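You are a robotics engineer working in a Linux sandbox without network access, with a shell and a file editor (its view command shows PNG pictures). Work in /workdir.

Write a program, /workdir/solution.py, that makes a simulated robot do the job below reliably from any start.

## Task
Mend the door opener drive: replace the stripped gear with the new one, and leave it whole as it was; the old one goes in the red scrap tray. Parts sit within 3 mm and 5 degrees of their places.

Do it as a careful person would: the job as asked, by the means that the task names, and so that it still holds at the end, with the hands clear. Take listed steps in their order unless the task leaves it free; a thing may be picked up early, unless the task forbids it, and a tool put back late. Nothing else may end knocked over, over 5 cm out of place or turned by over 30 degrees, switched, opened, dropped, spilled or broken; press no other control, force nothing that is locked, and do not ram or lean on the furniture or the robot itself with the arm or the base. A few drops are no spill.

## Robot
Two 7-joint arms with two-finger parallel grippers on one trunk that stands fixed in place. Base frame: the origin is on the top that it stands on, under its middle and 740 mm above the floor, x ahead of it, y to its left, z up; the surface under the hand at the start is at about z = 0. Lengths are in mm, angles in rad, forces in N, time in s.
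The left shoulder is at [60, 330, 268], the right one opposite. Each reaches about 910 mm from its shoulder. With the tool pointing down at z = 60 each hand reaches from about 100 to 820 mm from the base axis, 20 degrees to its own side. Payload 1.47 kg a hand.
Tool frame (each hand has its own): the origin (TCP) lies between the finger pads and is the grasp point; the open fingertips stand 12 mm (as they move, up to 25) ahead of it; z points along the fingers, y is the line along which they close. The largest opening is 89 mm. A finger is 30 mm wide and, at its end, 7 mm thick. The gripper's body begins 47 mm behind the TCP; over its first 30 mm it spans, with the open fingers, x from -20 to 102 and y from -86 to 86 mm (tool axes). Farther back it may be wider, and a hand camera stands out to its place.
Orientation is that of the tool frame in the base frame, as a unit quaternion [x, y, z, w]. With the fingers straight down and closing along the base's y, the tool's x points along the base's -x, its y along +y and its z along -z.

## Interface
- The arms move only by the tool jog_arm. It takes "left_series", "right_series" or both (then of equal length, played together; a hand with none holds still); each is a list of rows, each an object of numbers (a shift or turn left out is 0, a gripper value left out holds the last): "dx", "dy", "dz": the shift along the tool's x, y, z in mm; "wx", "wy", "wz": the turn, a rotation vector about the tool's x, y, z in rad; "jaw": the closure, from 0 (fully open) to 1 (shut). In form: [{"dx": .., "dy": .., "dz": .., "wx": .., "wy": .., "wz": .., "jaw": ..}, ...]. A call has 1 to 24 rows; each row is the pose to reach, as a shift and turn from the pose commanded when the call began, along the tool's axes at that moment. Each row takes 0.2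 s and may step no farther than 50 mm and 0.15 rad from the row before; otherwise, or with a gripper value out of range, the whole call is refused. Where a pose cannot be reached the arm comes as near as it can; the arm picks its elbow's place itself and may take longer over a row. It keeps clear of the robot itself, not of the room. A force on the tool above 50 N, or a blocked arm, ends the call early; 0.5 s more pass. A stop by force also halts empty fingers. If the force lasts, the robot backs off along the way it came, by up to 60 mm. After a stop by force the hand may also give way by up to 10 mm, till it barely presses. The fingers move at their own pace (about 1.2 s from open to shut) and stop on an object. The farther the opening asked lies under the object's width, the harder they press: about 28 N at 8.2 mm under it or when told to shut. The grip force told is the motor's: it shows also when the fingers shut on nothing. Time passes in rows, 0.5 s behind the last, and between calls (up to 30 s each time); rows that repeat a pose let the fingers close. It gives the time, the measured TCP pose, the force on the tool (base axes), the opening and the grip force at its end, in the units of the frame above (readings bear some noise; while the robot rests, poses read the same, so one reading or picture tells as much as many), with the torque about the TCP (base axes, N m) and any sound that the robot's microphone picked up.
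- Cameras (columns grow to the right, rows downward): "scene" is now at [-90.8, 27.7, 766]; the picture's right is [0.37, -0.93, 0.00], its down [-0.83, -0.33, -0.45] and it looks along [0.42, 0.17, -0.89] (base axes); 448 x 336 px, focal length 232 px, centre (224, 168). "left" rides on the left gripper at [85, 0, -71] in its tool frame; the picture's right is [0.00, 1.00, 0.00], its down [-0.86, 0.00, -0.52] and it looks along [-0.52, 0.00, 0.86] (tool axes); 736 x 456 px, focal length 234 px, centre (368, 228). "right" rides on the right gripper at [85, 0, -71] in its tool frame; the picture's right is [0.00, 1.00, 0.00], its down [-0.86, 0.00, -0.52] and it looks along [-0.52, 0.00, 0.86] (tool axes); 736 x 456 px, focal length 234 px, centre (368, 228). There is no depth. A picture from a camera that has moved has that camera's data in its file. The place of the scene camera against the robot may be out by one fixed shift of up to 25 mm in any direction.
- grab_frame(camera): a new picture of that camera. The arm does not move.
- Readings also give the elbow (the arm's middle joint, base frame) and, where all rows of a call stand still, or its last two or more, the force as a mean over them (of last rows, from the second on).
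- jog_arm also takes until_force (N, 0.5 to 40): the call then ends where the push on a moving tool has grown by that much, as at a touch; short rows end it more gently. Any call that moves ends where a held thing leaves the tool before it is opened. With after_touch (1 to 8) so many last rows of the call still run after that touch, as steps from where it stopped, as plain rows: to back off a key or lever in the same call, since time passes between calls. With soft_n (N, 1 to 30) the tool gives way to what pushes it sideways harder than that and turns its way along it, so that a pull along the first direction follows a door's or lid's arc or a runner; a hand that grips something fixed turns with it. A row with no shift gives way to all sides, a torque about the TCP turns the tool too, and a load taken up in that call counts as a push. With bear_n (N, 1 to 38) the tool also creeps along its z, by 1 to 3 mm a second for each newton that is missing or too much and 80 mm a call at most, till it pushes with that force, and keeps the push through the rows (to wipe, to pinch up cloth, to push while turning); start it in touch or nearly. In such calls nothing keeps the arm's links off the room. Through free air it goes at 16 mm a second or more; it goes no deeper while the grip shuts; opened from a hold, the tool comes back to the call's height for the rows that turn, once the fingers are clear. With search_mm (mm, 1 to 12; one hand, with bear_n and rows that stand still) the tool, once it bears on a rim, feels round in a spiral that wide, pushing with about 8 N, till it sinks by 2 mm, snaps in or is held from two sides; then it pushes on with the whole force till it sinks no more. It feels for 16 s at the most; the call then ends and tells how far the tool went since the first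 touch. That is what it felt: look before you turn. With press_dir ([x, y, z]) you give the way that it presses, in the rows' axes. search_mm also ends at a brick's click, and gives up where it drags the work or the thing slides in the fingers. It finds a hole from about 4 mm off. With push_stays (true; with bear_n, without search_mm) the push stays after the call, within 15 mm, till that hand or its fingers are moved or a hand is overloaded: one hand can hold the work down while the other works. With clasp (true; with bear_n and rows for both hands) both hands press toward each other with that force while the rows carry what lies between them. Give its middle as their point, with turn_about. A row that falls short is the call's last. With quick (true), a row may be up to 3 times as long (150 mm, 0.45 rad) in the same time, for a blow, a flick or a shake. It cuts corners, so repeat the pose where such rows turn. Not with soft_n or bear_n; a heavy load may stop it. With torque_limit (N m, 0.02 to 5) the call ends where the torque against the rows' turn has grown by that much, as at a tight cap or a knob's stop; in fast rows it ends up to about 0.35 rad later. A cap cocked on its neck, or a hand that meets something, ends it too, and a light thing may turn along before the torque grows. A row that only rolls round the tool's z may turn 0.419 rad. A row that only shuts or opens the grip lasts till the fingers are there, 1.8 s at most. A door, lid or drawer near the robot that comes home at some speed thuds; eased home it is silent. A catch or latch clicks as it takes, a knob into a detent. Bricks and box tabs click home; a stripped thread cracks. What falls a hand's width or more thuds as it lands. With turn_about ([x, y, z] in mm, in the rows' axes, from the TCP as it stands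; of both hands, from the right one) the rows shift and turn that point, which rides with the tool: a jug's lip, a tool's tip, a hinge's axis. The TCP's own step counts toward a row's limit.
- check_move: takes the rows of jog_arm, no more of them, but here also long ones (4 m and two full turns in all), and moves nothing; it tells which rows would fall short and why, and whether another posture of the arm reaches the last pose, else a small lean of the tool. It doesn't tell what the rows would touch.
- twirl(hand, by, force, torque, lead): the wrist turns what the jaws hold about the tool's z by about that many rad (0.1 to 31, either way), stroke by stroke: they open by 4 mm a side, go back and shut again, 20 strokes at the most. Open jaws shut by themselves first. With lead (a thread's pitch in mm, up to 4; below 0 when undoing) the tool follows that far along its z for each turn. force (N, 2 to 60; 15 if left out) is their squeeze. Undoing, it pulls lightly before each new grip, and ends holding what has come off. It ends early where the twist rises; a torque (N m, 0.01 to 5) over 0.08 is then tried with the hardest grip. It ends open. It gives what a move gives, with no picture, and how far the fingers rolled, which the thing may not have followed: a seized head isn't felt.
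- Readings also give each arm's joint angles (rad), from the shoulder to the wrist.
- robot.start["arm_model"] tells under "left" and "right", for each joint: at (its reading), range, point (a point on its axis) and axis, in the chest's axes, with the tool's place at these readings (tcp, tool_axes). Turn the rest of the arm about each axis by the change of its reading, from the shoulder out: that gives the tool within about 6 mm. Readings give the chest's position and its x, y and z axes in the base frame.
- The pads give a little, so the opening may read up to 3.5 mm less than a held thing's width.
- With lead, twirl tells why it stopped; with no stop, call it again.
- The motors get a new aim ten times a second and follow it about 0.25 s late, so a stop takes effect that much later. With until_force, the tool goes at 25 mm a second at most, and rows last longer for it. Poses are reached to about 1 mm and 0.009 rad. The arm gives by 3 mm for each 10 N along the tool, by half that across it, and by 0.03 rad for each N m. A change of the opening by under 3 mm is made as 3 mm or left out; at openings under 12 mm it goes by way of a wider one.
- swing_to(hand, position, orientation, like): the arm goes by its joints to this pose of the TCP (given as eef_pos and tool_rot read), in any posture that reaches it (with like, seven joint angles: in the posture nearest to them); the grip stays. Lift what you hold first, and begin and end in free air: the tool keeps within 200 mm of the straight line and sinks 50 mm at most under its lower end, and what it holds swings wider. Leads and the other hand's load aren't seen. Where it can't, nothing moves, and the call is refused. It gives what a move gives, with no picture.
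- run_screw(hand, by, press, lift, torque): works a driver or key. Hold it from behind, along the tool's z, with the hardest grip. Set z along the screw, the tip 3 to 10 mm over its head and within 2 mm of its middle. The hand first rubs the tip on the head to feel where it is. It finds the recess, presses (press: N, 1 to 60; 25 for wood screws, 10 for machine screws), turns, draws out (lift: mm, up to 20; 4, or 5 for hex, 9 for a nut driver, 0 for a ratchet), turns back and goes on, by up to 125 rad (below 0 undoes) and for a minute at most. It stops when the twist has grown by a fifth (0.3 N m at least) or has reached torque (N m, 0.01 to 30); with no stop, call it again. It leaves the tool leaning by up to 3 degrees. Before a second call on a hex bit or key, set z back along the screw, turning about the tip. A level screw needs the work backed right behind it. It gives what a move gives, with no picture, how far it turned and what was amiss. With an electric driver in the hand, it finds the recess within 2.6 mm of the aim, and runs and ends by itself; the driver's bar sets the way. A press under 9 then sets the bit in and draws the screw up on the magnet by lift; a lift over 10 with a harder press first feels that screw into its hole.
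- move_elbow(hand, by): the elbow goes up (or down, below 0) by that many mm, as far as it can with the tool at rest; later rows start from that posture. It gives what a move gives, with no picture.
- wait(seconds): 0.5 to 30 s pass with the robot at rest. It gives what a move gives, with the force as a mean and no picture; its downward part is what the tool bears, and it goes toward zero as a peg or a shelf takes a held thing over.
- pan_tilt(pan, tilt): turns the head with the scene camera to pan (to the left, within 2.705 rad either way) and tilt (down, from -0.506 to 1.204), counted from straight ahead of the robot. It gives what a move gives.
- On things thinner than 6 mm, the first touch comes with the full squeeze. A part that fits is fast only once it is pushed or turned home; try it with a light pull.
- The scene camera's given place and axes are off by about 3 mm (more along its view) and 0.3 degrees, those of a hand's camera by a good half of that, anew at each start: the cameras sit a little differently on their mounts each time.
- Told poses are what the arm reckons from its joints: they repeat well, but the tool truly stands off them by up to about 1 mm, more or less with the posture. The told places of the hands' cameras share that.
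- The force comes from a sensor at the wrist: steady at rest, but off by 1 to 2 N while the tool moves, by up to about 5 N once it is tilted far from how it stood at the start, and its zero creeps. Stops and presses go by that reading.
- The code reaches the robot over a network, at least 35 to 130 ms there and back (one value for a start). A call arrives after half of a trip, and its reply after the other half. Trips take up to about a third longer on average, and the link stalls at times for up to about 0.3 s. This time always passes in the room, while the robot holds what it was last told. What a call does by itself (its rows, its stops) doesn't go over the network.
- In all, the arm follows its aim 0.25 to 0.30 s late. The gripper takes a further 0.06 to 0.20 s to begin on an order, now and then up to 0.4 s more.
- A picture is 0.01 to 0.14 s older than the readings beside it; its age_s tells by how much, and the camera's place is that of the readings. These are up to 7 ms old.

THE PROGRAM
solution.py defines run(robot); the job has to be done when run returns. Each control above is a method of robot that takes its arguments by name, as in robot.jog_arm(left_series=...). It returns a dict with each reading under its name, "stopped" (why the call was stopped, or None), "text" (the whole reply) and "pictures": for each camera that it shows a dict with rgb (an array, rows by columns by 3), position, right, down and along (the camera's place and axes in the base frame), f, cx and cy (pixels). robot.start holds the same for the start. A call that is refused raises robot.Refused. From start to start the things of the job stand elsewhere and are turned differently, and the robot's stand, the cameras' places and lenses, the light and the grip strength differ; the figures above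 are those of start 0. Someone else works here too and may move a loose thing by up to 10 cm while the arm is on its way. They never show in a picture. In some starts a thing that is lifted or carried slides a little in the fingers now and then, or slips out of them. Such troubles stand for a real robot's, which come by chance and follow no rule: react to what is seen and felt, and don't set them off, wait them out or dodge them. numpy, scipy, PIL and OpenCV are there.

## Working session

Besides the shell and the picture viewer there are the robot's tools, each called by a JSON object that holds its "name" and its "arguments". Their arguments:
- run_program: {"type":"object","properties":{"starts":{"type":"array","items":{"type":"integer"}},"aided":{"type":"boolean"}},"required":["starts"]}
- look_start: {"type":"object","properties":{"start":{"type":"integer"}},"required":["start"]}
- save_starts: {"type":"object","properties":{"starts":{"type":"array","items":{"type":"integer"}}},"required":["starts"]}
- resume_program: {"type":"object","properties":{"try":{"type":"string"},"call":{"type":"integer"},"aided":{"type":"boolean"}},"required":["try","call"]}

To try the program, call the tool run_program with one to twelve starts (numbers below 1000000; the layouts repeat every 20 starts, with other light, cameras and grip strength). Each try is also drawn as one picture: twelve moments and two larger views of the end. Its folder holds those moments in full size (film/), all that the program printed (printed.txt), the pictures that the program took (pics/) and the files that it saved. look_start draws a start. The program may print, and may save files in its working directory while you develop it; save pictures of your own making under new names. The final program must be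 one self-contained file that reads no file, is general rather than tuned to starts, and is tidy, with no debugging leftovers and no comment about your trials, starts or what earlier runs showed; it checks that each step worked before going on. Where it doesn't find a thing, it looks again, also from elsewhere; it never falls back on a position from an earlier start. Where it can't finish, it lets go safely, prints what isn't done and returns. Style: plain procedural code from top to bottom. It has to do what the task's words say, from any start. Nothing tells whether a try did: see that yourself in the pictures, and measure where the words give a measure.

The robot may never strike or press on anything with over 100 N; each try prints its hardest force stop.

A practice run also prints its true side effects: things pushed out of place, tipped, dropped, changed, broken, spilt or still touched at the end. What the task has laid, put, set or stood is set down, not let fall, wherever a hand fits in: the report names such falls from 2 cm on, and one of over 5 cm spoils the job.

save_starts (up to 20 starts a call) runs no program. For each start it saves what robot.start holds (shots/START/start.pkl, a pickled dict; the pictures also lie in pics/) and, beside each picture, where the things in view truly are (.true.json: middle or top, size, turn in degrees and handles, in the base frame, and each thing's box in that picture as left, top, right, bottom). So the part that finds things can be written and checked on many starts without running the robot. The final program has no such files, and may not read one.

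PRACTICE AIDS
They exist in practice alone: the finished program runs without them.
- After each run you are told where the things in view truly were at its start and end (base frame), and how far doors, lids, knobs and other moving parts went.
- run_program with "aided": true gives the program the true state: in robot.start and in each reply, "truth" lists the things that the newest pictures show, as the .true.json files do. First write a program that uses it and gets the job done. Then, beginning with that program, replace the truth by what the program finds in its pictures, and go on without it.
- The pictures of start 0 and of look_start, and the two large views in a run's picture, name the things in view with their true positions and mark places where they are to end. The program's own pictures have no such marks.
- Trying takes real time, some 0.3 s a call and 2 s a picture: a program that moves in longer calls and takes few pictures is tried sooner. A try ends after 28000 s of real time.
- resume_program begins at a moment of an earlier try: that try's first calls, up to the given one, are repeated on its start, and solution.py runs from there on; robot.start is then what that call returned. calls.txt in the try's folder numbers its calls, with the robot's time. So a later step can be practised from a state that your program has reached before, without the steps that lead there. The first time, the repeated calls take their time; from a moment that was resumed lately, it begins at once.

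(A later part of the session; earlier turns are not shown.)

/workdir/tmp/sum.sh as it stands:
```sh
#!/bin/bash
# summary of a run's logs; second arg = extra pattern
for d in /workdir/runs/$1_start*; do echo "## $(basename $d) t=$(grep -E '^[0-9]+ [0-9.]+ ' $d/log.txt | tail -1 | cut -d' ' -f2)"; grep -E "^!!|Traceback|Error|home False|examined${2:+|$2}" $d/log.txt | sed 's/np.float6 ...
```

```bash
cd /workdir; cat src/f_job.py; cat src/z_dev.py
```

```text
# ---------------------------------------------------------------- handling the parts

PITCHES = (-25, 0, 20, 40, 55)     # the hand's body stays clear of the mat between the first and the last
SLACK = 18                         # the jaws open so much wider than the part


def hold_on(name, place, yaw, pitch):
    """The pose at which the fingers hold a part, the jaws' opening on it, and the hand's pitch against it."""
    item = THINGS[name]
    tilt = place[4] if abs(wrap(yaw - place[3])) < 90 else -place[4]
    width, point, slope = item.width, np.array([*place[:2], lowest(name, place) + item.grip]), 0
    if item.height > 15:
        width, height, slope = (width, item.grip, tilt) if abs(tilt) < 60 else (2 * item.half[1] + 3, 12, 0)
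        point = place[:3] + [0, 0, item.height / 2] + turn(yaw, tilt)[:, 2] * (height - item.height / 2)
    sine = np.sin(np.radians(pitch - slope))
    tip = point + turn(yaw, slope) @ [-13 * sine, 0, 15 * abs(sine)]
    slant = wrap(pitch - tilt, 180 if name in ('collar', 'pinion') else 360)
    return np.array([*tip - TIP * tool_axes(yaw, pitch)[:, 2], yaw, pitch]), width, slant


def righting(slant):
    """The pitch that brings a part held at this slant the nearest to upright."""
    return float(np.clip(slant, PITCHES[0], PITCHES[-1]))


def tray_poses(job, hand, pitch):
    """The poses over the tray's middle part that a hand at this pitch reaches, the easiest first."""
    tray, options = job.places['tray'], []
    for along, across in np.ndindex(3, 3):
        xy = tray[:3] + turn(tray[3]) @ [25 * along - 25, 8 * across - 8, 0]
        low, high = yaw_range(job, hand, xy)
        for yaw in np.linspace(low, high, 18):
            pose = np.array([*xy[:2], TRAVEL, yaw, pitch])
            if stretch(job, hand, pose) < 10:
                options.append((max(stretch(job, hand, pose), -25) + 0.3 * distance(xy, tray) + 0.05 * abs(yaw + 90), pose))
    return [pose for _, pose in sorted(options, key=lambda entry: entry[0])]


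def serves(job, goal, hand, slant):
    """Whether a part held in this way can go straight to its goal."""
    if goal == 'tray':
        return -26 < slant < 26 and bool(tray_poses(job, hand, slant))
    return hand == 'left' and slant == 0


def choose_hold(job, name, goal):
    """Take the hand and choose the hold that get at a loose part best."""
    place, room = job.places[name], room_without(job, name)
    if name == 'bridge' and abs(place[4]) > 90:
        raise Unfinished('the bridge lies upside down, and is too long to be tipped over')
    fixed = name == 'bridge' or abs(wrap(place[4], 180)) > 5
    options, direct = [], {}
    for hand in REST:
        low, high = yaw_range(job, hand, place)
        usual = usual_pose(job, hand, place)[3]
        for yaw in place[3] + np.arange(-720, 721, 180 if fixed else 15):
            for pitch in PITCHES if low - 20 <= yaw <= high + 25 else []:
                pose, width, slant = hold = hold_on(name, place, yaw, pitch)
                if stretch(job, hand, pose) < 15:
                    if (hand, slant) not in direct:
                        direct[hand, slant] = serves(job, goal, hand, slant)
                    gap = clearance(room, pose, hand_shape(width + SLACK))
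                    roomy = min(gap, 12) if gap > 0 else 2 * gap - 35
                    handy = (4 * (hand == job.hand) - 0.03 * abs(yaw - usual) - 0.01 * abs(wrap(yaw - place[3]))
                             - 0.12 * abs(pitch) - 0.2 * max(0, stretch(job, hand, pose) + 20))
                    useful = 12 * direct[hand, slant] - 0.6 * abs(slant - righting(slant)) - 6 * (slant > 30)
                    merit = roomy + handy + useful - 4 * sum(abs(yaw - failed) < 55 for failed in job.failed_yaws)
                    options.append((merit, hand, hold))
    for _, hand, hold in sorted(options, key=lambda entry: -entry[0])[:60]:
        use_hand(job, hand)
        if can_travel(job, hold[0]):
            return hold
    raise Unfinished(f'the {name} lies where no hand can get at it')


def grasp(job, name, hold):
    """Go down on a part that lies below the hand, and shut the jaws on it."""
    place, (pose, width, slant) = job.places[name], hold
    settle(job)
    blocked = lower(job, pose[2], slow=6, force=4.0) and reading(job, 'eef_pos')[2] > pose[2] + 3.5
    if blocked or abs(jaws(job, 0) - width) > 3:
        jaws(job, min(width + SLACK, OPEN))
        job.failed_tilts.append(place[4])
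        raise Setback(f'the fingers met something over the {name}' if blocked else f'the jaws missed the {name}')
    job.held, job.width, job.slant, job.failed_tilts = name, width, slant, []
    job.offset = tool_axes(*pose[3:]).T @ (place[:3] + [0, 0, THINGS[name].height / 2] - reading(job, 'eef_pos'))
    job.offset[1] = 0


def let_go(job):
    job.held = None
    jaws(job, min(job.width + SLACK, OPEN))


def take_off_shaft(job, name):
    """Grip the top part of the stack without straining the shaft, and draw it off."""
    use_hand(job, 'left')
    travel(job, shaft_pose(job), THINGS[name].width + SLACK)
    unloaded, seat = reading(job, 'wrist_force'), seat_of(job, name)
    job.places[name] = seat
    grasp(job, name, hold_on(name, seat, aimed(job)[3], 0))
    across = tool_axes(aimed(job)[3])[:, 1]
    for _ in range(3):
        strain = (reading(job, 'wrist_force') - unloaded) @ across
        if abs(strain) < 3.5:
            break
        move(job, aimed(job)[:3] + across * strain / 7)
    job.places['drive'][:2] += across[:2] * ((reading(job, 'eef_pos') - seat[:3]) @ across)
    job.on_shaft.remove(name)
    if name in CLICKING:
        move(job, z=aimed(job)[2] + 16, step=2.0)
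    rise(job)


def pick_up(job, name, goal):
    """Close in on a loose part while it is seen to lie still, check how it sits in the fingers, and lift it."""
    hold = choose_hold(job, name, goal)
    travel(job, hold[0], min(hold[1] + SLACK, OPEN))
    for height, allowed in ((TRAVEL, 20), (hold[0][2] + 28, 8)):
        if lower(job, height):
            raise Setback(f'the fingers met something on the way down to the {name}')
        look_again(job, name, allowed)
        yaw, pitch = aimed(job)[3:]
        hold = hold_on(name, job.places[name], yaw + wrap(job.places[name][3] - yaw, 180) * (name == 'bridge'), pitch)
        move_to(job, changed(hold[0], z=aimed(job)[2]))
    grasp(job, name, hold)
    if job.slant == 0 == pitch:
        seen, fit = match([look_for(job, name)], name, held_place(job), [0, 1])
        if fit > 0.7:
            job.offset[0] = (seen[:3] - reading(job, 'eef_pos')) @ tool_axes(yaw)[:, 0]
        if abs(job.offset[0]) > 5:
            let_go(job)
            raise Setback(f'the {name} sits badly in the fingers')
    rise(job)


def resting_pose(job, xy, level, yaw):
    """The pose at which the held part, as upright as it gets, or else a finger meets this level at xy."""
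    pose = np.array([0, 0, 0, yaw, righting(job.slant)], float)
    place = held_place(job, pose)
    axes = tool_axes(*pose[3:])
    finger = TIP * axes[2, 2] - 15 * abs(axes[2, 0])
    return changed(pose, xy[:2] - place[:2], level - min(lowest(job.held, place), finger))


def set_down(job, pose):
    """Lower the held part till it stands, and let it go. Tells whether it got there."""
    name = job.held
    travel(job, pose)
    if not lower(job, pose[2] - 6, slow=16) or reading(job, 'eef_pos')[2] > pose[2] + 10:
        rise(job)
        return False
    place = held_place(job, pose)
    job.places[name] = changed(place, held_place(job), z=max(0, round(place[2])))
    let_go(job)
    rise(job)
    if abs(place[4]) > 5:
        search(job, name)
    return True


def put_on_mat(job, goal):
    """Set the held part down on a roomy spot from where it can go on to its goal."""
    name, start, end = job.held, aimed(job), job.places['tray' if goal == 'tray' else 'drive']
    room = room_without(job, name)
    part = (np.vstack(placed(name, held_place(job, start))) - start[:3]) @ tool_axes(*start[3:])
    shape = np.vstack([hand_shape(job.width + SLACK), part])
    spots = GRID[::6, ::6][((room[1] > 15) & job.mat & (GRID[..., 0] >= 165))[::6, ::6]]
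    for hand in {job.hand, hand_for(job, end)}:
        radius = distance(spots, job.bases[hand])
        spots = spots[(radius > REACH[0] + 25) & (radius < REACH[1] - 25)]
    options = []
    detours = (distance(spots, start) + distance(spots, end)) / 2
    for xy, detour in zip(spots[np.argsort(detours)], np.sort(detours)[:400]):
        low, high = yaw_range(job, job.hand, xy)
        usual = usual_pose(job, job.hand, xy)[3]
        cluttered = (room[1][cells(np.linspace(start[:2], xy, 20))] < 15).mean()
        for yaw in usual + np.arange(-180, 181, 45) if job.slant else [usual]:
            pose = resting_pose(job, xy, 0, yaw)
            if low <= yaw <= high and stretch(job, job.hand, pose) < 0:
                gap = clearance(room, changed(pose, z=pose[2] + 1), shape)
                if abs(job.slant - pose[4]) > 40:
                    gap = min(gap, clearance(room, np.array([*xy, 36, yaw, PITCHES[0] + PITCHES[-1] - pose[4]]), shape))
                options.append((min(gap, 40) - (0.07 + 0.1 * cluttered) * detour - 0.03 * abs(yaw - usual), gap, pose))
    tried = []
    for _, gap, pose in sorted(options, key=lambda entry: -entry[0]):
        if gap > 5 and len(tried) < 12 and all(distance(pose, other) > 45 for other in tried):
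            tried.append(pose)
            if can_travel(job, pose) and set_down(job, pose):
                return
    raise Unfinished(f'there is no room on the mat for the {name}')


def tray_stayed(job):
    """Look whether the tray still stands at its place; if not, find it anew."""
    seen, fit = match([look(job)], 'tray', job.places['tray'], [0, 1, 3])
    if fit > 0.55 and distance(seen, job.places['tray']) < 15:
        job.places['tray'] = seen
        return True
    search(job, 'tray')
    return False


def put_in_tray(job):
    """Set the held part down in the tray, or else on the mat."""
    name = job.held
    for _ in range(3):
        tray = job.places['tray']
        pose = next((pose for pose in tray_poses(job, job.hand, job.slant)[:12] if can_travel(job, pose)), None)
        if pose is None:
            break
        short = changed(pose, pose[:2] - 70 * tool_axes(pose[3])[:2, 0])
        travel(job, short if can_travel(job, short) else pose)
        if tray_stayed(job):
            pose = resting_pose(job, pose + job.places['tray'] - tray, FLOOR, pose[3])
            if can_travel(job, pose) and set_down(job, pose):
                tray_stayed(job)
                return look_again(job, name, 20)
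    put_on_mat(job, 'tray')


def put_on_shaft(job):
    """Feel the held part onto the shaft, slide it down to its seat and let it go."""
    name, seat = job.held, THINGS[job.held].seat
    pose = resting_pose(job, job.places['drive'], seat, shaft_pose(job)[3])
    travel(job, pose)
    unloaded, job.sounds, reached = reading(job, 'wrist_force'), '', np.inf
    for attempt in range(6):
        lower(job, pose[2] - 3, slow=SHAFT_TOP + 10 - seat, force=6.0 if attempt else 3.0)
        foot = held_place(job)[2]
        if foot > min(SHAFT_TOP - 2.5, max(reached - 1, seat + 6)):
            play(job, [aimed(job)] * 3, bear_n=8, search_mm=5)
        elif foot > seat + 2.5:
            move(job, aimed(job)[:2] + (reading(job, 'wrist_force') - unloaded)[:2] / 7)
        reached = held_place(job)[2]
        if reached < seat + (6 if attempt else 2.5):
            job.places[name] = seat_of(job, name)
            job.on_shaft.append(name)
            let_go(job)
            return
    raise Setback(f'the {name} would not go down the shaft')


def press_home(job, name):
    """Press on the top part of the stack with the fingertips. Tells whether it sits on its seat."""
    width, level = 0 if name == 'cap' else 17, THINGS[name].seat + THINGS[name].face + TIP
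    clear = SHAFT_TOP + TIP + 14
    rise(job, clear)
    if distance(aimed(job), job.places['drive']) > 10:
        travel(job, shaft_pose(job))
    move_to(job, shaft_pose(job, clear), width)
    jaws(job, width)
    settle(job)
    unloaded, heard_before, job.sounds = reading(job, 'wrist_force'), job.sounds, ''
    touched = lower(job, level - 5, slow=14)
    first = aimed(job)
    for _ in range(18 if touched and first[2] < level + 8 else 0):
        force = reading(job, 'wrist_force') - unloaded
        if force[2] > 42 or ('snap' in job.sounds if name in CLICKING else force[2] > 6):
            break
        move(job, aimed(job)[:2] + force[:2] / 7, aimed(job)[2] - 1.8)
    proud = reading(job, 'eef_pos')[2] - level
    home = touched and abs(proud) < 2.5 and (name not in CLICKING or proud < 1.3 and 'snap' in heard_before + job.sounds)
    move(job, first, first[2] + 2, step=4.0)
    rise(job)
    return home


# ---------------------------------------------------------------- the job

def recover(job, name, goal):
    """After a setback: put the part down if it is still held, and find out where and how it lies."""
    if job.held:
        rise(job)
        put_on_mat(job, goal)
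    else:
        jaws(job, min(max(reading(job, 'grip_width'), THINGS[name].width) + 8, OPEN))
        rise(job)
    if name in job.on_shaft:
        job.on_shaft.remove(name)
    elif distance(job.places[name], job.places['drive']) < 8:
        return job.on_shaft.append(name)
    search(job, name)


def lies_at(job, name, goal):
    """Whether a loose part is as good as brought to its goal."""
    place = job.places[name]
    if goal == 'tray':
        return beyond('tray', job.places['tray'], place) < -30 and lowest(name, place) < FLOOR + 3
    return goal == 'mat' and place[2] < 2 and place[4] == 0 and beyond('drive', job.places['drive'], place) > 30


def bring(job, name, goal):
    """Take a part from wherever it is to the 'mat', the 'tray' or the 'shaft'."""
    upset, job.failed_yaws, job.failed_tilts = False, [], []
    for _ in range(16):
        try:
            if upset:
                recover(job, name, goal)
                upset = False
            if name in job.on_shaft:
                if goal == 'shaft' and press_home(job, name):
                    return
                take_off_shaft(job, name)
            elif lies_at(job, name, goal):
                return
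            else:
                pick_up(job, name, goal)
            if goal == 'mat' or not serves(job, goal, job.hand, job.slant):
                put_on_mat(job, goal)
            elif goal == 'shaft':
                put_on_shaft(job)
            else:
                put_in_tray(job)
        except Setback as setback:
            print(setback)
            job.failed_yaws.append(aimed(job)[3])
            upset = True
    raise Unfinished(f'the {name} could not be brought to the {goal}')


def withdraw(job):
    """Set down what is still held, on the mat or else right below, and take the hand clear."""
    for attempt in range(3):
        try:
            if job.held and attempt == 0:
                put_on_mat(job, 'mat')
            elif job.held:
                lower(job, TIP)
                let_go(job)
            return rise(job, 260)
        except (Unfinished, Setback, job.robot.Refused) as reason:
            print(reason)


def run(robot):
    start = robot.start
    job = SimpleNamespace(
        robot=robot, last=start, sounds='', hand='left',
        bases={hand: np.add(start['arm_model'][hand]['point'][0], start['chest position'])[:2] for hand in REST},
        aim={hand: np.zeros(5) for hand in REST}, axes={},      # each hand's commanded pose
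        held=None, width=0, offset=None, slant=0,               # the part in the fingers, and how it sits there
        places={}, on_shaft=STACK + ['stripped gear'],
        mat=None, others=None,                                  # maps: bare mat, and the height of other things
        failed_yaws=[], failed_tilts=[])                        # what went wrong with the part in hand
    steps = [(name, 'mat') for name in STACK] + [('stripped gear', 'tray')]
    steps += [(name, 'shaft') for name in ['new gear'] + STACK[::-1]]
    try:
        take_posture(job)
        survey(job)
        measure_drive(job)
        while steps:
            bring(job, *steps[0])
            steps.pop(0)
        print('The drive is mended, and the stripped gear lies in the tray.')
    except (Unfinished, Setback, robot.Refused) as reason:
        print(f'Stopped: {reason}. Not done:', ', '.join(f'{name} to the {goal}' for name, goal in steps))
    withdraw(job)


# ================= development wrapper (never part of the final program)
import pickle, sys, traceback
np.set_printoptions(suppress=True, precision=1, linewidth=200)
_TN = {'cap': 'red shaft cap', 'pinion': 'blue limit pinion', 'bridge': 'bearing bridge', 'collar': 'bronze thrust collar', 'stripped gear': 'stripped gear', 'new gear': 'new gear', 'tray': 'red scrap tray'}
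_D = SimpleNamespace(n=0, pics=0, job=None, log=None, T={})
def _log(*a):
    print(*a, file=_D.log); _D.log.flush()
class _Robot:
    def __init__(self, r): self._r = r; self.start = r.start; self.Refused = r.Refused
    def __getattr__(self, k):
        f = getattr(self._r, k)
        def call(**kw):
            r = f(**kw); _D.n += 1
            fr = sys._getframe(1); st = []
            while fr and len(st) < 9:
                if fr.f_code.co_name not in ('play', 'w', 'run', 'move', 'move_to', '<genexpr>', 'note', '_run', 'bring'): st.append(fr.f_code.co_name)
                if fr.f_code.co_name == 'run': break
                fr = fr.f_back
            job = _D.job; h = job.hand if job else 'left'
            if k == 'grab_frame':
                _D.pics += 1; pic = r['pictures'][kw['camera']]; t = r.get('truth')
                t = t.get('things', t) if isinstance(t, dict) else t
                _D.T = {x['name']: x for x in t or []}
                nm = 'v%03d' % _D.n
                pickle.dump(dict(pic=pic, truth=t, hand=h, last={a: b for a, b in job.last.items() if a not in ('pictures', 'truth', 'arm_model')}), open(nm + '.pkl', 'wb'))
                cv2.imwrite(nm + '.png', pic['rgb'][:, :, ::-1])
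                x = _D.T.get(_TN.get(getattr(_D, 'name', None)))
                _log(_D.n, 'PIC', '<'.join(st[1:3]), '' if x is None else 'true %s %s tilt %s yaw %s' % (x['centre'], x['foot_top_z'], x['tilt'], x['yaw']), r.get('heard') or '', ('INHAND %s' % (np.array(x['centre']) - held_place(job)[:3] - [0, 0, THINGS[job.held].height / 2])) if x and job.held else '')
            elif k == 'check_move':
                if 'every row' not in r['text']: _log(_D.n, 'check', r['text'][:160].replace('\n', ' | '))
            else:
                s = r.get('stopped') or ''
                ex = {a: b for a, b in r.items() if 'went since' in a}
                _log(_D.n, r.get('t'), '<'.join(st[:3]), h[0], np.array(r[h + '_eef_pos']), 'F', np.array(r[h + '_wrist_force']), 'w', r[h + '_grip_width'], 'TOUCH' if 'as was asked' in s else s[:150], r.get('heard') or '', *ex.values())
            return r
        return call
def _wrap(name, before=None, after=None):
    f = globals()[name]
    def w(job, *a, **k):
        _D.job = job
        if before: before(job, *a)
        try: r = f(job, *a, **k)
        except (Setback, Unfinished) as e:
            if not getattr(e, 'logged', 0): e.logged = 1; _log('!!', type(e).__name__, e); print('@%d' % _D.n, end=' ')
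            raise
        if after: after(job, r, *a)
        return r
    globals()[name] = w
def _bring(job, name, goal): _D.name = name; _log('==', name, goal)
_wrap('take_posture'); _wrap('play')
_wrap('bring', _bring)
_wrap('survey', None, lambda job, r: (_log('   survey', job.places), np.save('map.npy', np.array([job.mat, job.others]).astype(np.float16))))
_wrap('measure_drive', None, lambda job, r: _log('   drive', job.places['drive']))
_wrap('look_again', None, lambda job, r, name, a: _log('   seen', name, job.places[name]))
_wrap('place_in', lambda job, views, name, near: _log('   examine', name, near), lambda job, r, *a: _log('   examined', r[0], round(r[1], 2)))
_wrap('set_down', lambda job, pose: _log('   spot', pose, 'slant', job.slant))
_wrap('choose_hold', None, lambda job, r, *a: _log('   hold', job.hand, r))
_wrap('pick_up', None, lambda job, r, *a: _log('   offset', job.offset)); _wrap('grasp'); _wrap('put_on_shaft'); _wrap('search')
_wrap('press_home', None, lambda job, r, *a: _log('   home', r))
def _peek(job, *a):
    if _D.aided: look(job)
_wrap('let_go', _peek)
_wrap('recover', _peek)
_wrap('travel', None, lambda job, r, *a: job.held and _peek(job))
import os, re
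try: _MODE = open('/workdir/mode.txt').read().split()
except Exception: _MODE = []
def _dump(tag, name, job, views):
    x = _D.T.get(_TN[name])
    pickle.dump(dict(name=name, views=[{k: v for k, v in vars(w).items() if k not in ('masks', 'truth')} for w in views], truth=x, drive=job.places['drive'], tray=job.places['tray'], on_shaft=list(job.on_shaft), near=_D.near), open('ex_%s_%03d.pkl' % (tag, _D.n), 'wb'))
    _log('   DUMP', name, x and (x['centre'], x['foot_top_z'], x['tilt'], x['yaw']))
def _va(job, name, near): _D.near = near
_wrap('views_around', _va, lambda job, r, name, near: _dump(name.replace(' ', ''), name, job, r))
def _drop(job, rng, kind):
    d = job.places['drive']; name = job.held
    a = np.radians(rng.uniform(80, 200)); u = np.array([np.cos(a), np.sin(a)])
    if kind == 'drive': pose = changed(aimed(job), d[:2] + u * rng.uniform(3, 85), z=TRAVEL)
    else:
        room = room_without(job, name); sp = GRID[::6, ::6][((room[1] > 60) & job.mat & (GRID[..., 0] >= 200))[::6, ::6]]
        sp = sp[(distance(sp, job.bases[job.hand]) > 290) & (distance(sp, job.bases[job.hand]) < 560)]; sp = sp[np.argsort(distance(sp, d))[:120]]
        pose = changed(usual_pose(job, job.hand, sp[rng.integers(len(sp))]), pitch=0 if kind == 'flat' else rng.uniform(20, 70))
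        if kind == 'over':
            sp = sp[distance(sp, job.bases[job.hand]) > 400]
            for xy in sp[rng.permutation(len(sp))][:12]:
                v = xy - job.bases[job.hand]; pose = np.array([*xy, 160, np.degrees(np.arctan2(v[1], v[0])) - 180, 108])
                if clearance(room, pose, hand_shape(50)) > 10 and can_travel(job, pose): break
        if not can_travel(job, pose): pose[4] = -pose[4] / 2
    travel(job, pose)
    job.places[name] = held_place(job); job.held = None
    _log('   INJECT', name, kind, pose)
    jaws(job, job.width + 12)
    if kind == 'over': move(job, z=230); travel(job, usual_pose(job, job.hand, job.places[name], 230))
def _collect(job, name, goal):
    rng = _D.rng; _D.name = name; _log('==', name, goal)
    if goal == 'shaft' and name != 'new gear': return
    try:
        take_off_shaft(job, name) if name in job.on_shaft else pick_up(job, name, goal)
        _drop(job, rng, 'drive' if rng.random() < 0.6 else 'tumble')
        travel(job, usual_pose(job, job.hand, job.places[name], 300)); look(job)
        x = _D.T.get(_TN[name])
        if x is None: _log('   NOT SEEN'); return
        near = np.array([*np.array(x['centre'][:2]) + rng.normal(0, 5, 2), 0, 0, 0]); job.places[name] = near
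        travel(job, usual_pose(job, job.hand, near, TRAVEL + 50)); look(job)
        views_around(job, name, near)
    except Setback as e:
        job.held = None; jaws(job, 50); rise(job)
        if name in job.on_shaft: raise Unfinished('blocked')
if 'collect' in _MODE: bring = _collect
_INJ = [m.replace('_', ' ').split(':')[1:] for m in _MODE if m.startswith('drop:')]
_ONLY = [n.replace('_', ' ') for m in _MODE if m.startswith('only:') for n in m.split(':')[1:]]
def _inject(job, *a):
    for e in _INJ:
        if e[0] == job.held and e[1] == _D.goal:
            _INJ.remove(e); kind = e[2] if e[2] != 'any' else ['drive', 'tumble', 'flat'][_D.rng.integers(3)]
            _drop(job, _D.rng, kind); jaws(job, 0); raise Setback('INJECTED drop')
_wrap('put_on_mat', _inject); _wrap('put_on_shaft', _inject); _wrap('put_in_tray', _inject)
_b2 = bring
def bring(job, name, goal):
    _D.goal = goal
    if _ONLY and name not in _ONLY: return
    if _ONLY and name == 'new gear' and 'stripped gear' not in _ONLY:
        _D.name = name; pick_up(job, name, 'mat'); _D.goal = 'mat'
        try: put_on_mat(job, 'mat')
        except Setback: recover(job, name, 'mat')
        goal = 'mat'; _D.name = name
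    _b2(job, name, goal)
_run = run
def run(robot):
    _D.log = open('log.txt', 'w'); _D.aided = 'truth' in robot.start
    _D.rng = np.random.default_rng(int(robot.start['pictures']['left']['rgb'].sum()))
    try: _run(_Robot(robot))
    except Exception:
        _log(traceback.format_exc()); raise
    if _D.aided:
        look(_D.job)
        for n in ('cap', 'pinion', 'bridge', 'collar', 'new gear', 'stripped gear'):
            x = _D.T.get(_TN[n]); _log('END', n, x and (x['centre'], x['foot_top_z'], x['tilt'], x['yaw']))
```

```bash
cd /workdir; : > mode.txt; tmp/sum.sh 024 "INJECT |DUMP|hold |spot|survey"; for s in 6 7; do grep -E "PIC|check" runs/024_start$s/log.txt | tail -14 | cut -c1-170; done
```

```text
## 024_start1 t=93.7
5 10.1 travel<survey l [330. 499.9 319.8] F [ 0.5 0.2 -0.1] w 88.7 
6 PIC survey 
7 12.5 travel<survey l [328.8 278.7 319.3] F [0.5 0. 0. ] w 88.7 
8 PIC survey 
9 14.8 travel<survey l [308.6 59.3 319.4] F [-0.2 0. 0.2] w 88.7 
10 PIC survey 
11 17.2 travel<survey l [ 278.7 -160.8 318.9] F [ 0.4 0.2 -0.1] w 88.7 
12 PIC survey 
 survey {'drive': ([379.1, -1.5, 0. , -90. , 0. ]), 'tray': ([ 225.4, -232.2, 0. , 104.2, 0. ]), 'new gear': ([424.9, 232.7, 0. , 84.9, 0. ])}
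 hold left (([424.9, 232.7, 42. , -80.1, 0. ]), 26, (0.0))
!! Setback the left arm did not get where it was sent: out of reach
 spot [405. 175.2 42. -90. 0. ] slant 0.0
 DUMP new gear ([405.0, 174.0, 15.0], [0.0, 30.0], 0, -41.0)
 examined [403.4 175. 0. -90. 0. ] 0.86
## 024_start6 t=74.6
5 11.0 travel<survey l [330. 499.4 319.9] F [ 0. -0.1 0.3] w 88.8 
6 PIC survey 
7 13.2 travel<survey l [330.3 279.6 319.4] F [ 0.1 -0.1 0. ] w 88.8 
8 PIC survey 
9 15.4 travel<survey l [310.8 59.3 319.1] F [ 0.1 -0.1 0.2] w 88.8 
10 PIC survey 
11 17.8 travel<survey l [ 281.9 -160.2 318.8] F [-0.6 0.1 0.3] w 88.8 
12 PIC survey 
 survey {'drive': ([382.5, -0.8, 0. , -90. , 0. ]), 'tray': ([ 229.4, -203.3, 0. , 109.6, 0. ]), 'new gear': ([494.4, 217.8, 0. , 0.3, 0. ])}
 hold left (([494.4, 217.8, 42. , -89.7, 0. ]), 26, (0.0))
 INJECT new gear over [ 495. 175. 160. -199.6 108. ]
!! Setback the left arm did not get where it was sent: out of reach
!! Unfinished the new gear could not be found
## 024_start7 t=73.8
5 10.5 travel<survey l [330.1 499. 319.8] F [0.2 0.3 0.1] w 88.7 
6 PIC survey 
7 12.6 travel<survey l [329.4 278.5 318.6] F [ 0.1 0.3 -0.1] w 88.7 
8 PIC survey 
9 14.6 travel<survey l [308.9 58.9 317.4] F [-0.1 0. -0.1] w 88.7 
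10 PIC survey 
11 16.7 travel<survey l [ 278.4 -161. 315.1] F [0.6 0.3 0.1] w 88.7 
12 PIC survey 
 survey {'drive': ([380.8, -0.2, 0. , -90. , 0. ]), 'tray': ([ 185.6, -195.8, 0. , 73.3, 0. ]), 'new gear': ([426.9, 256.7, 0. , 97.9, 0. ])}
 hold left (([426.9, 256.7, 42. , -52.1, 0. ]), 26, (0.0))
 INJECT new gear over [ 435. 175. 160. -202.4 108. ]
!! Setback the left arm did not get where it was sent: out of reach
 DUMP new gear ([492.0, 132.0, 20.0], [-17.0, 57.0], 144, -125.0)
!! Unfinished the new gear could not be found
## 024_start8 t=64.0
5 10.0 travel<survey l [329.2 499.9 320.2] F [-0.5 0.1 -0.1] w 88.8 
6 PIC survey 
7 12.5 travel<survey l [330.1 278.9 319.7] F [-0.1 0.2 0.2] w 88.8 
8 PIC survey 
9 14.6 travel<survey l [309.9 59. 319. ] F [-0.2 -0.2 -0.1] w 88.8 
10 PIC survey 
11 16.7 travel<survey l [ 279.8 -160.5 319.2] F [-0.2 0.1 0. ] w 88.8 
12 PIC survey 
 survey {'drive': ([377.9, 100.6, 0. , -90. , 0. ]), 'tray': ([ 332.4, -247.6, 0. , 65.7, 0. ]), 'new gear': ([444. , 269.7, 0. , 99.5, 0. ])}
 hold left (([444. , 269.7, 42. , -95.5, 0. ]), 26, (0.0))
!! Setback the new gear slipped out of the fingers
 DUMP new gear ([449.0, 272.0, 15.0], [0.0, 30.0], 0, -160.0)
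 examined [ 447.1 271.6 0. -115.1 0. ] 0.89
30 PIC look_for<pick_up true [492.0, 219.0, 15.0] [0.0, 30.0] tilt 0 yaw -77.0  INHAND [0.  0.2 0. ]
36 PIC _peek<<lambda> true [519.0, 166.0, 169.0] [124.0, 214.0] tilt 108 yaw -56.0  INHAND [0.2 0.5 0.1]
41 PIC _peek true [627.0, 169.0, 15.0] [0.0, 30.0] tilt 180 yaw 20.0  
43 check left hand would fall short: row 2, 3, 4, 5, 6, 7, 8, 9, 10, 11, 12, 13, 14, 15, 16, 17, 18, 19, 20, 21, 22, 23, 24 (row 2: joint 6, 7 at its end (1 is at the sh
46 PIC look_for<search true [627.0, 169.0, 15.0] [0.0, 30.0] tilt 180 yaw 20.0  
47 check left hand would fall short: row 12, 13, 14, 15, 16, 17, 18, 19, 20, 21, 22, 23, 24 (row 12: joint 6, 7 at its end (1 is at the shoulder); short by 7.0 mm and 0.
48 check left hand would fall short: row 14, 15, 16, 17, 18, 19, 20, 21, 22, 23, 24 (row 14: joint 6, 7 at its end (1 is at the shoulder); short by 11.0 mm and 0.175 rad
49 check left hand would fall short: row 11, 12, 13, 14, 15, 16, 17, 18, 19, 20, 21, 22, 23, 24 (row 11: joint 6, 7 at its end (1 is at the shoulder); short by 12.0 mm a
50 check left hand would fall short: row 15, 16, 17, 18, 19, 20, 21, 22, 23, 24 (row 15: joint 6, 7 at its end (1 is at the shoulder); short by 8.0 mm and 0.122 rad; ano
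51 check left hand would fall short: row 9, 10, 11, 12, 13, 14, 15, 16, 17, 18, 19, 20, 21, 22, 23, 24 (row 9: joint 6, 7 at its end (1 is at the shoulder); short by 14.
52 check left hand would fall short: row 18, 19, 20, 21, 22, 23, 24 (row 18: joint 6, 7 at its end (1 is at the shoulder); short by 9.0 mm and 0.087 rad; another posture
53 check left hand would fall short: row 9, 10, 11, 12, 13, 14, 15, 16, 17, 18, 19, 20, 21, 22, 23, 24 (row 9: joint 6, 7 at its end (1 is at the shoulder); short by 12.
57 PIC look_for<search true [627.0, 169.0, 15.0] [0.0, 30.0] tilt 180 yaw 20.0  
58 PIC  true [627.0, 169.0, 15.0] [0.0, 30.0] tilt 180 yaw 20.0  
42 PIC _peek true [492.0, 132.0, 20.0] [-17.0, 57.0] tilt 144 yaw -125.0  
44 check left hand would fall short: row 2, 3, 4, 5, 6, 7, 8, 9, 10, 11, 12, 13, 14, 15, 16, 17, 18, 19, 20, 21, 22, 23, 24 (row 2: joint 6, 7 at its end (1 is at the sh
47 PIC look_for<search true [492.0, 132.0, 20.0] [-17.0, 57.0] tilt 144 yaw -125.0  
48 check left hand would fall short: row 12, 13, 14, 15, 16, 17, 18, 19, 20, 21, 22, 23, 24 (row 12: joint 6, 7 at its end (1 is at the shoulder); short by 3.0 mm and 0.
49 check left hand would fall short: row 14, 15, 16, 17, 18, 19, 20, 21, 22, 23, 24 (row 14: joint 6, 7 at its end (1 is at the shoulder); short by 5.0 mm and 0.122 rad;
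50 check left hand would fall short: row 11, 12, 13, 14, 15, 16, 17, 18, 19, 20, 21, 22, 23, 24 (row 11: joint 6, 7 at its end (1 is at the shoulder); short by 7.0 mm an
51 check left hand would fall short: row 10, 11, 12, 13, 14, 15, 16, 17, 18, 19, 20, 21, 22, 23, 24 (row 10: joint 6, 7 at its end (1 is at the shoulder); short by 15.0 
52 check left hand would fall short: row 15, 16, 17, 18, 19, 20, 21, 22, 23, 24 (row 15: joint 6, 7 at its end (1 is at the shoulder); short by 6.0 mm and 0.087 rad; ano
53 check left hand would fall short: row 18, 19, 20, 21, 22, 23, 24 (row 18: joint 6, 7 at its end (1 is at the shoulder); short by 9.0 mm and 0.087 rad; another posture
54 check left hand would fall short: row 10, 11, 12, 13, 14, 15, 16, 17, 18, 19, 20, 21, 22, 23, 24 (row 10: joint 6, 7 at its end (1 is at the shoulder); short by 22.0 
58 PIC look_for<search true [492.0, 132.0, 20.0] [-17.0, 57.0] tilt 144 yaw -125.0  
59 check left hand would fall short: row 4, 5, 6, 7, 8, 9, 10, 11, 12, 13, 14, 15, 16, 17, 18, 19, 20, 21, 22, 23, 24 (row 4: joint 6, 7 at its end (1 is at the shoulder
60 check left hand would fall short: row 10, 11, 12, 13, 14, 15, 16, 17, 18, 19, 20, 21, 22, 23, 24 (row 10: joint 6, 7 at its end (1 is at the shoulder); short by 19.0 
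61 PIC  true [492.0, 132.0, 20.0] [-17.0, 57.0] tilt 144 yaw -125.0  
```

```bash
cd /workdir; cp -r src tmp/src_v2_backup; awk 'length>118 {print FILENAME":"FNR": "length}' src/[a-f]_*.py | tr '\n' ' '; echo; cat ed.py; cat tmp/t7.py
```

```text
src/c_move.py:71: 121 src/c_move.py:151: 122 src/e_find.py:38: 124 src/e_find.py:59: 124 src/e_find.py:71: 121 src/e_find.py:131: 130 src/f_job.py:37: 124 src/f_job.py:185: 120 src/f_job.py:186: 119 src/f_job.py:265: 121 
def sub(f,a,b,n=1):
    f='/workdir/src/'+f; s=open(f).read(); assert s.count(a)>=1,(f,a); open(f,'w').write(s.replace(a,b) if n==0 else s.replace(a,b,n))
def fn(f,name,new):
    """replace a top-level function"""
    import re
    f='/workdir/src/'+f; s=open(f).read()
    m=re.search(r'^def '+name+r'\(.*?(?=^\S|\Z)',s[s.index('def '+name+'('):].replace('def ','DEF ',1).replace('DEF ','def ',1),re.S|re.M)
    i=s.index('def '+name+'('); rest=s[i:]; m=re.search(r'\n\n\n(?=\S)',rest); j=i+(m.start() if m else len(rest.rstrip('\n')))
    open(f,'w').write(s[:i]+new.strip('\n')+s[j:] if new else s[:i]+s[j:].lstrip('\n'))
import sys, pickle, glob, numpy as np, cv2
from multiprocessing import Pool
from types import SimpleNamespace as NS
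sys.path.insert(0,'/workdir')
import main as M
np.set_printoptions(suppress=True,precision=1,linewidth=200)
def one(f):
    d=pickle.load(open(f,'rb')); t=d['truth']
    if not t or not d['views']: return None
    views=[NS(**v) for v in d['views']]
    for v in views: v.masks=M.colour_masks(v.rgb)
    job=NS(places={'drive':d['drive'],'tray':d['tray']},failed_tilts=[])
    p,fit=M.place_in(job,views,d['name'],d['near'])
    mid=p[:3]+[0,0,M.THINGS[d['name']].height/2]
    e=np.linalg.norm(mid-t['centre']); tl=abs(abs(p[4])-t['tilt'])
    if d['name'] in('collar','pinion'): tl=min(tl,abs(180-abs(p[4])-t['tilt']))
    return f[14:],d['name'],p,fit,e,tl,t['centre'],t['tilt']
if __name__=='__main__':
    fs=sorted(f for r in sys.argv[1:] for f in glob.glob(f'/workdir/runs/{r}_start*/ex_*.pkl'))
    with Pool(2) as P: R=[r for r in P.map(one,fs) if r]
    bad=[r for r in R if (r[4]>5 or r[5]>15 or r[3]<0.7)]
    print(len(R),'cases',len(bad),'off')
    for r in bad: print(r[0],r[2],'fit %.2f err %.1f'%(r[3],r[4]),'true',r[6],r[7])
```

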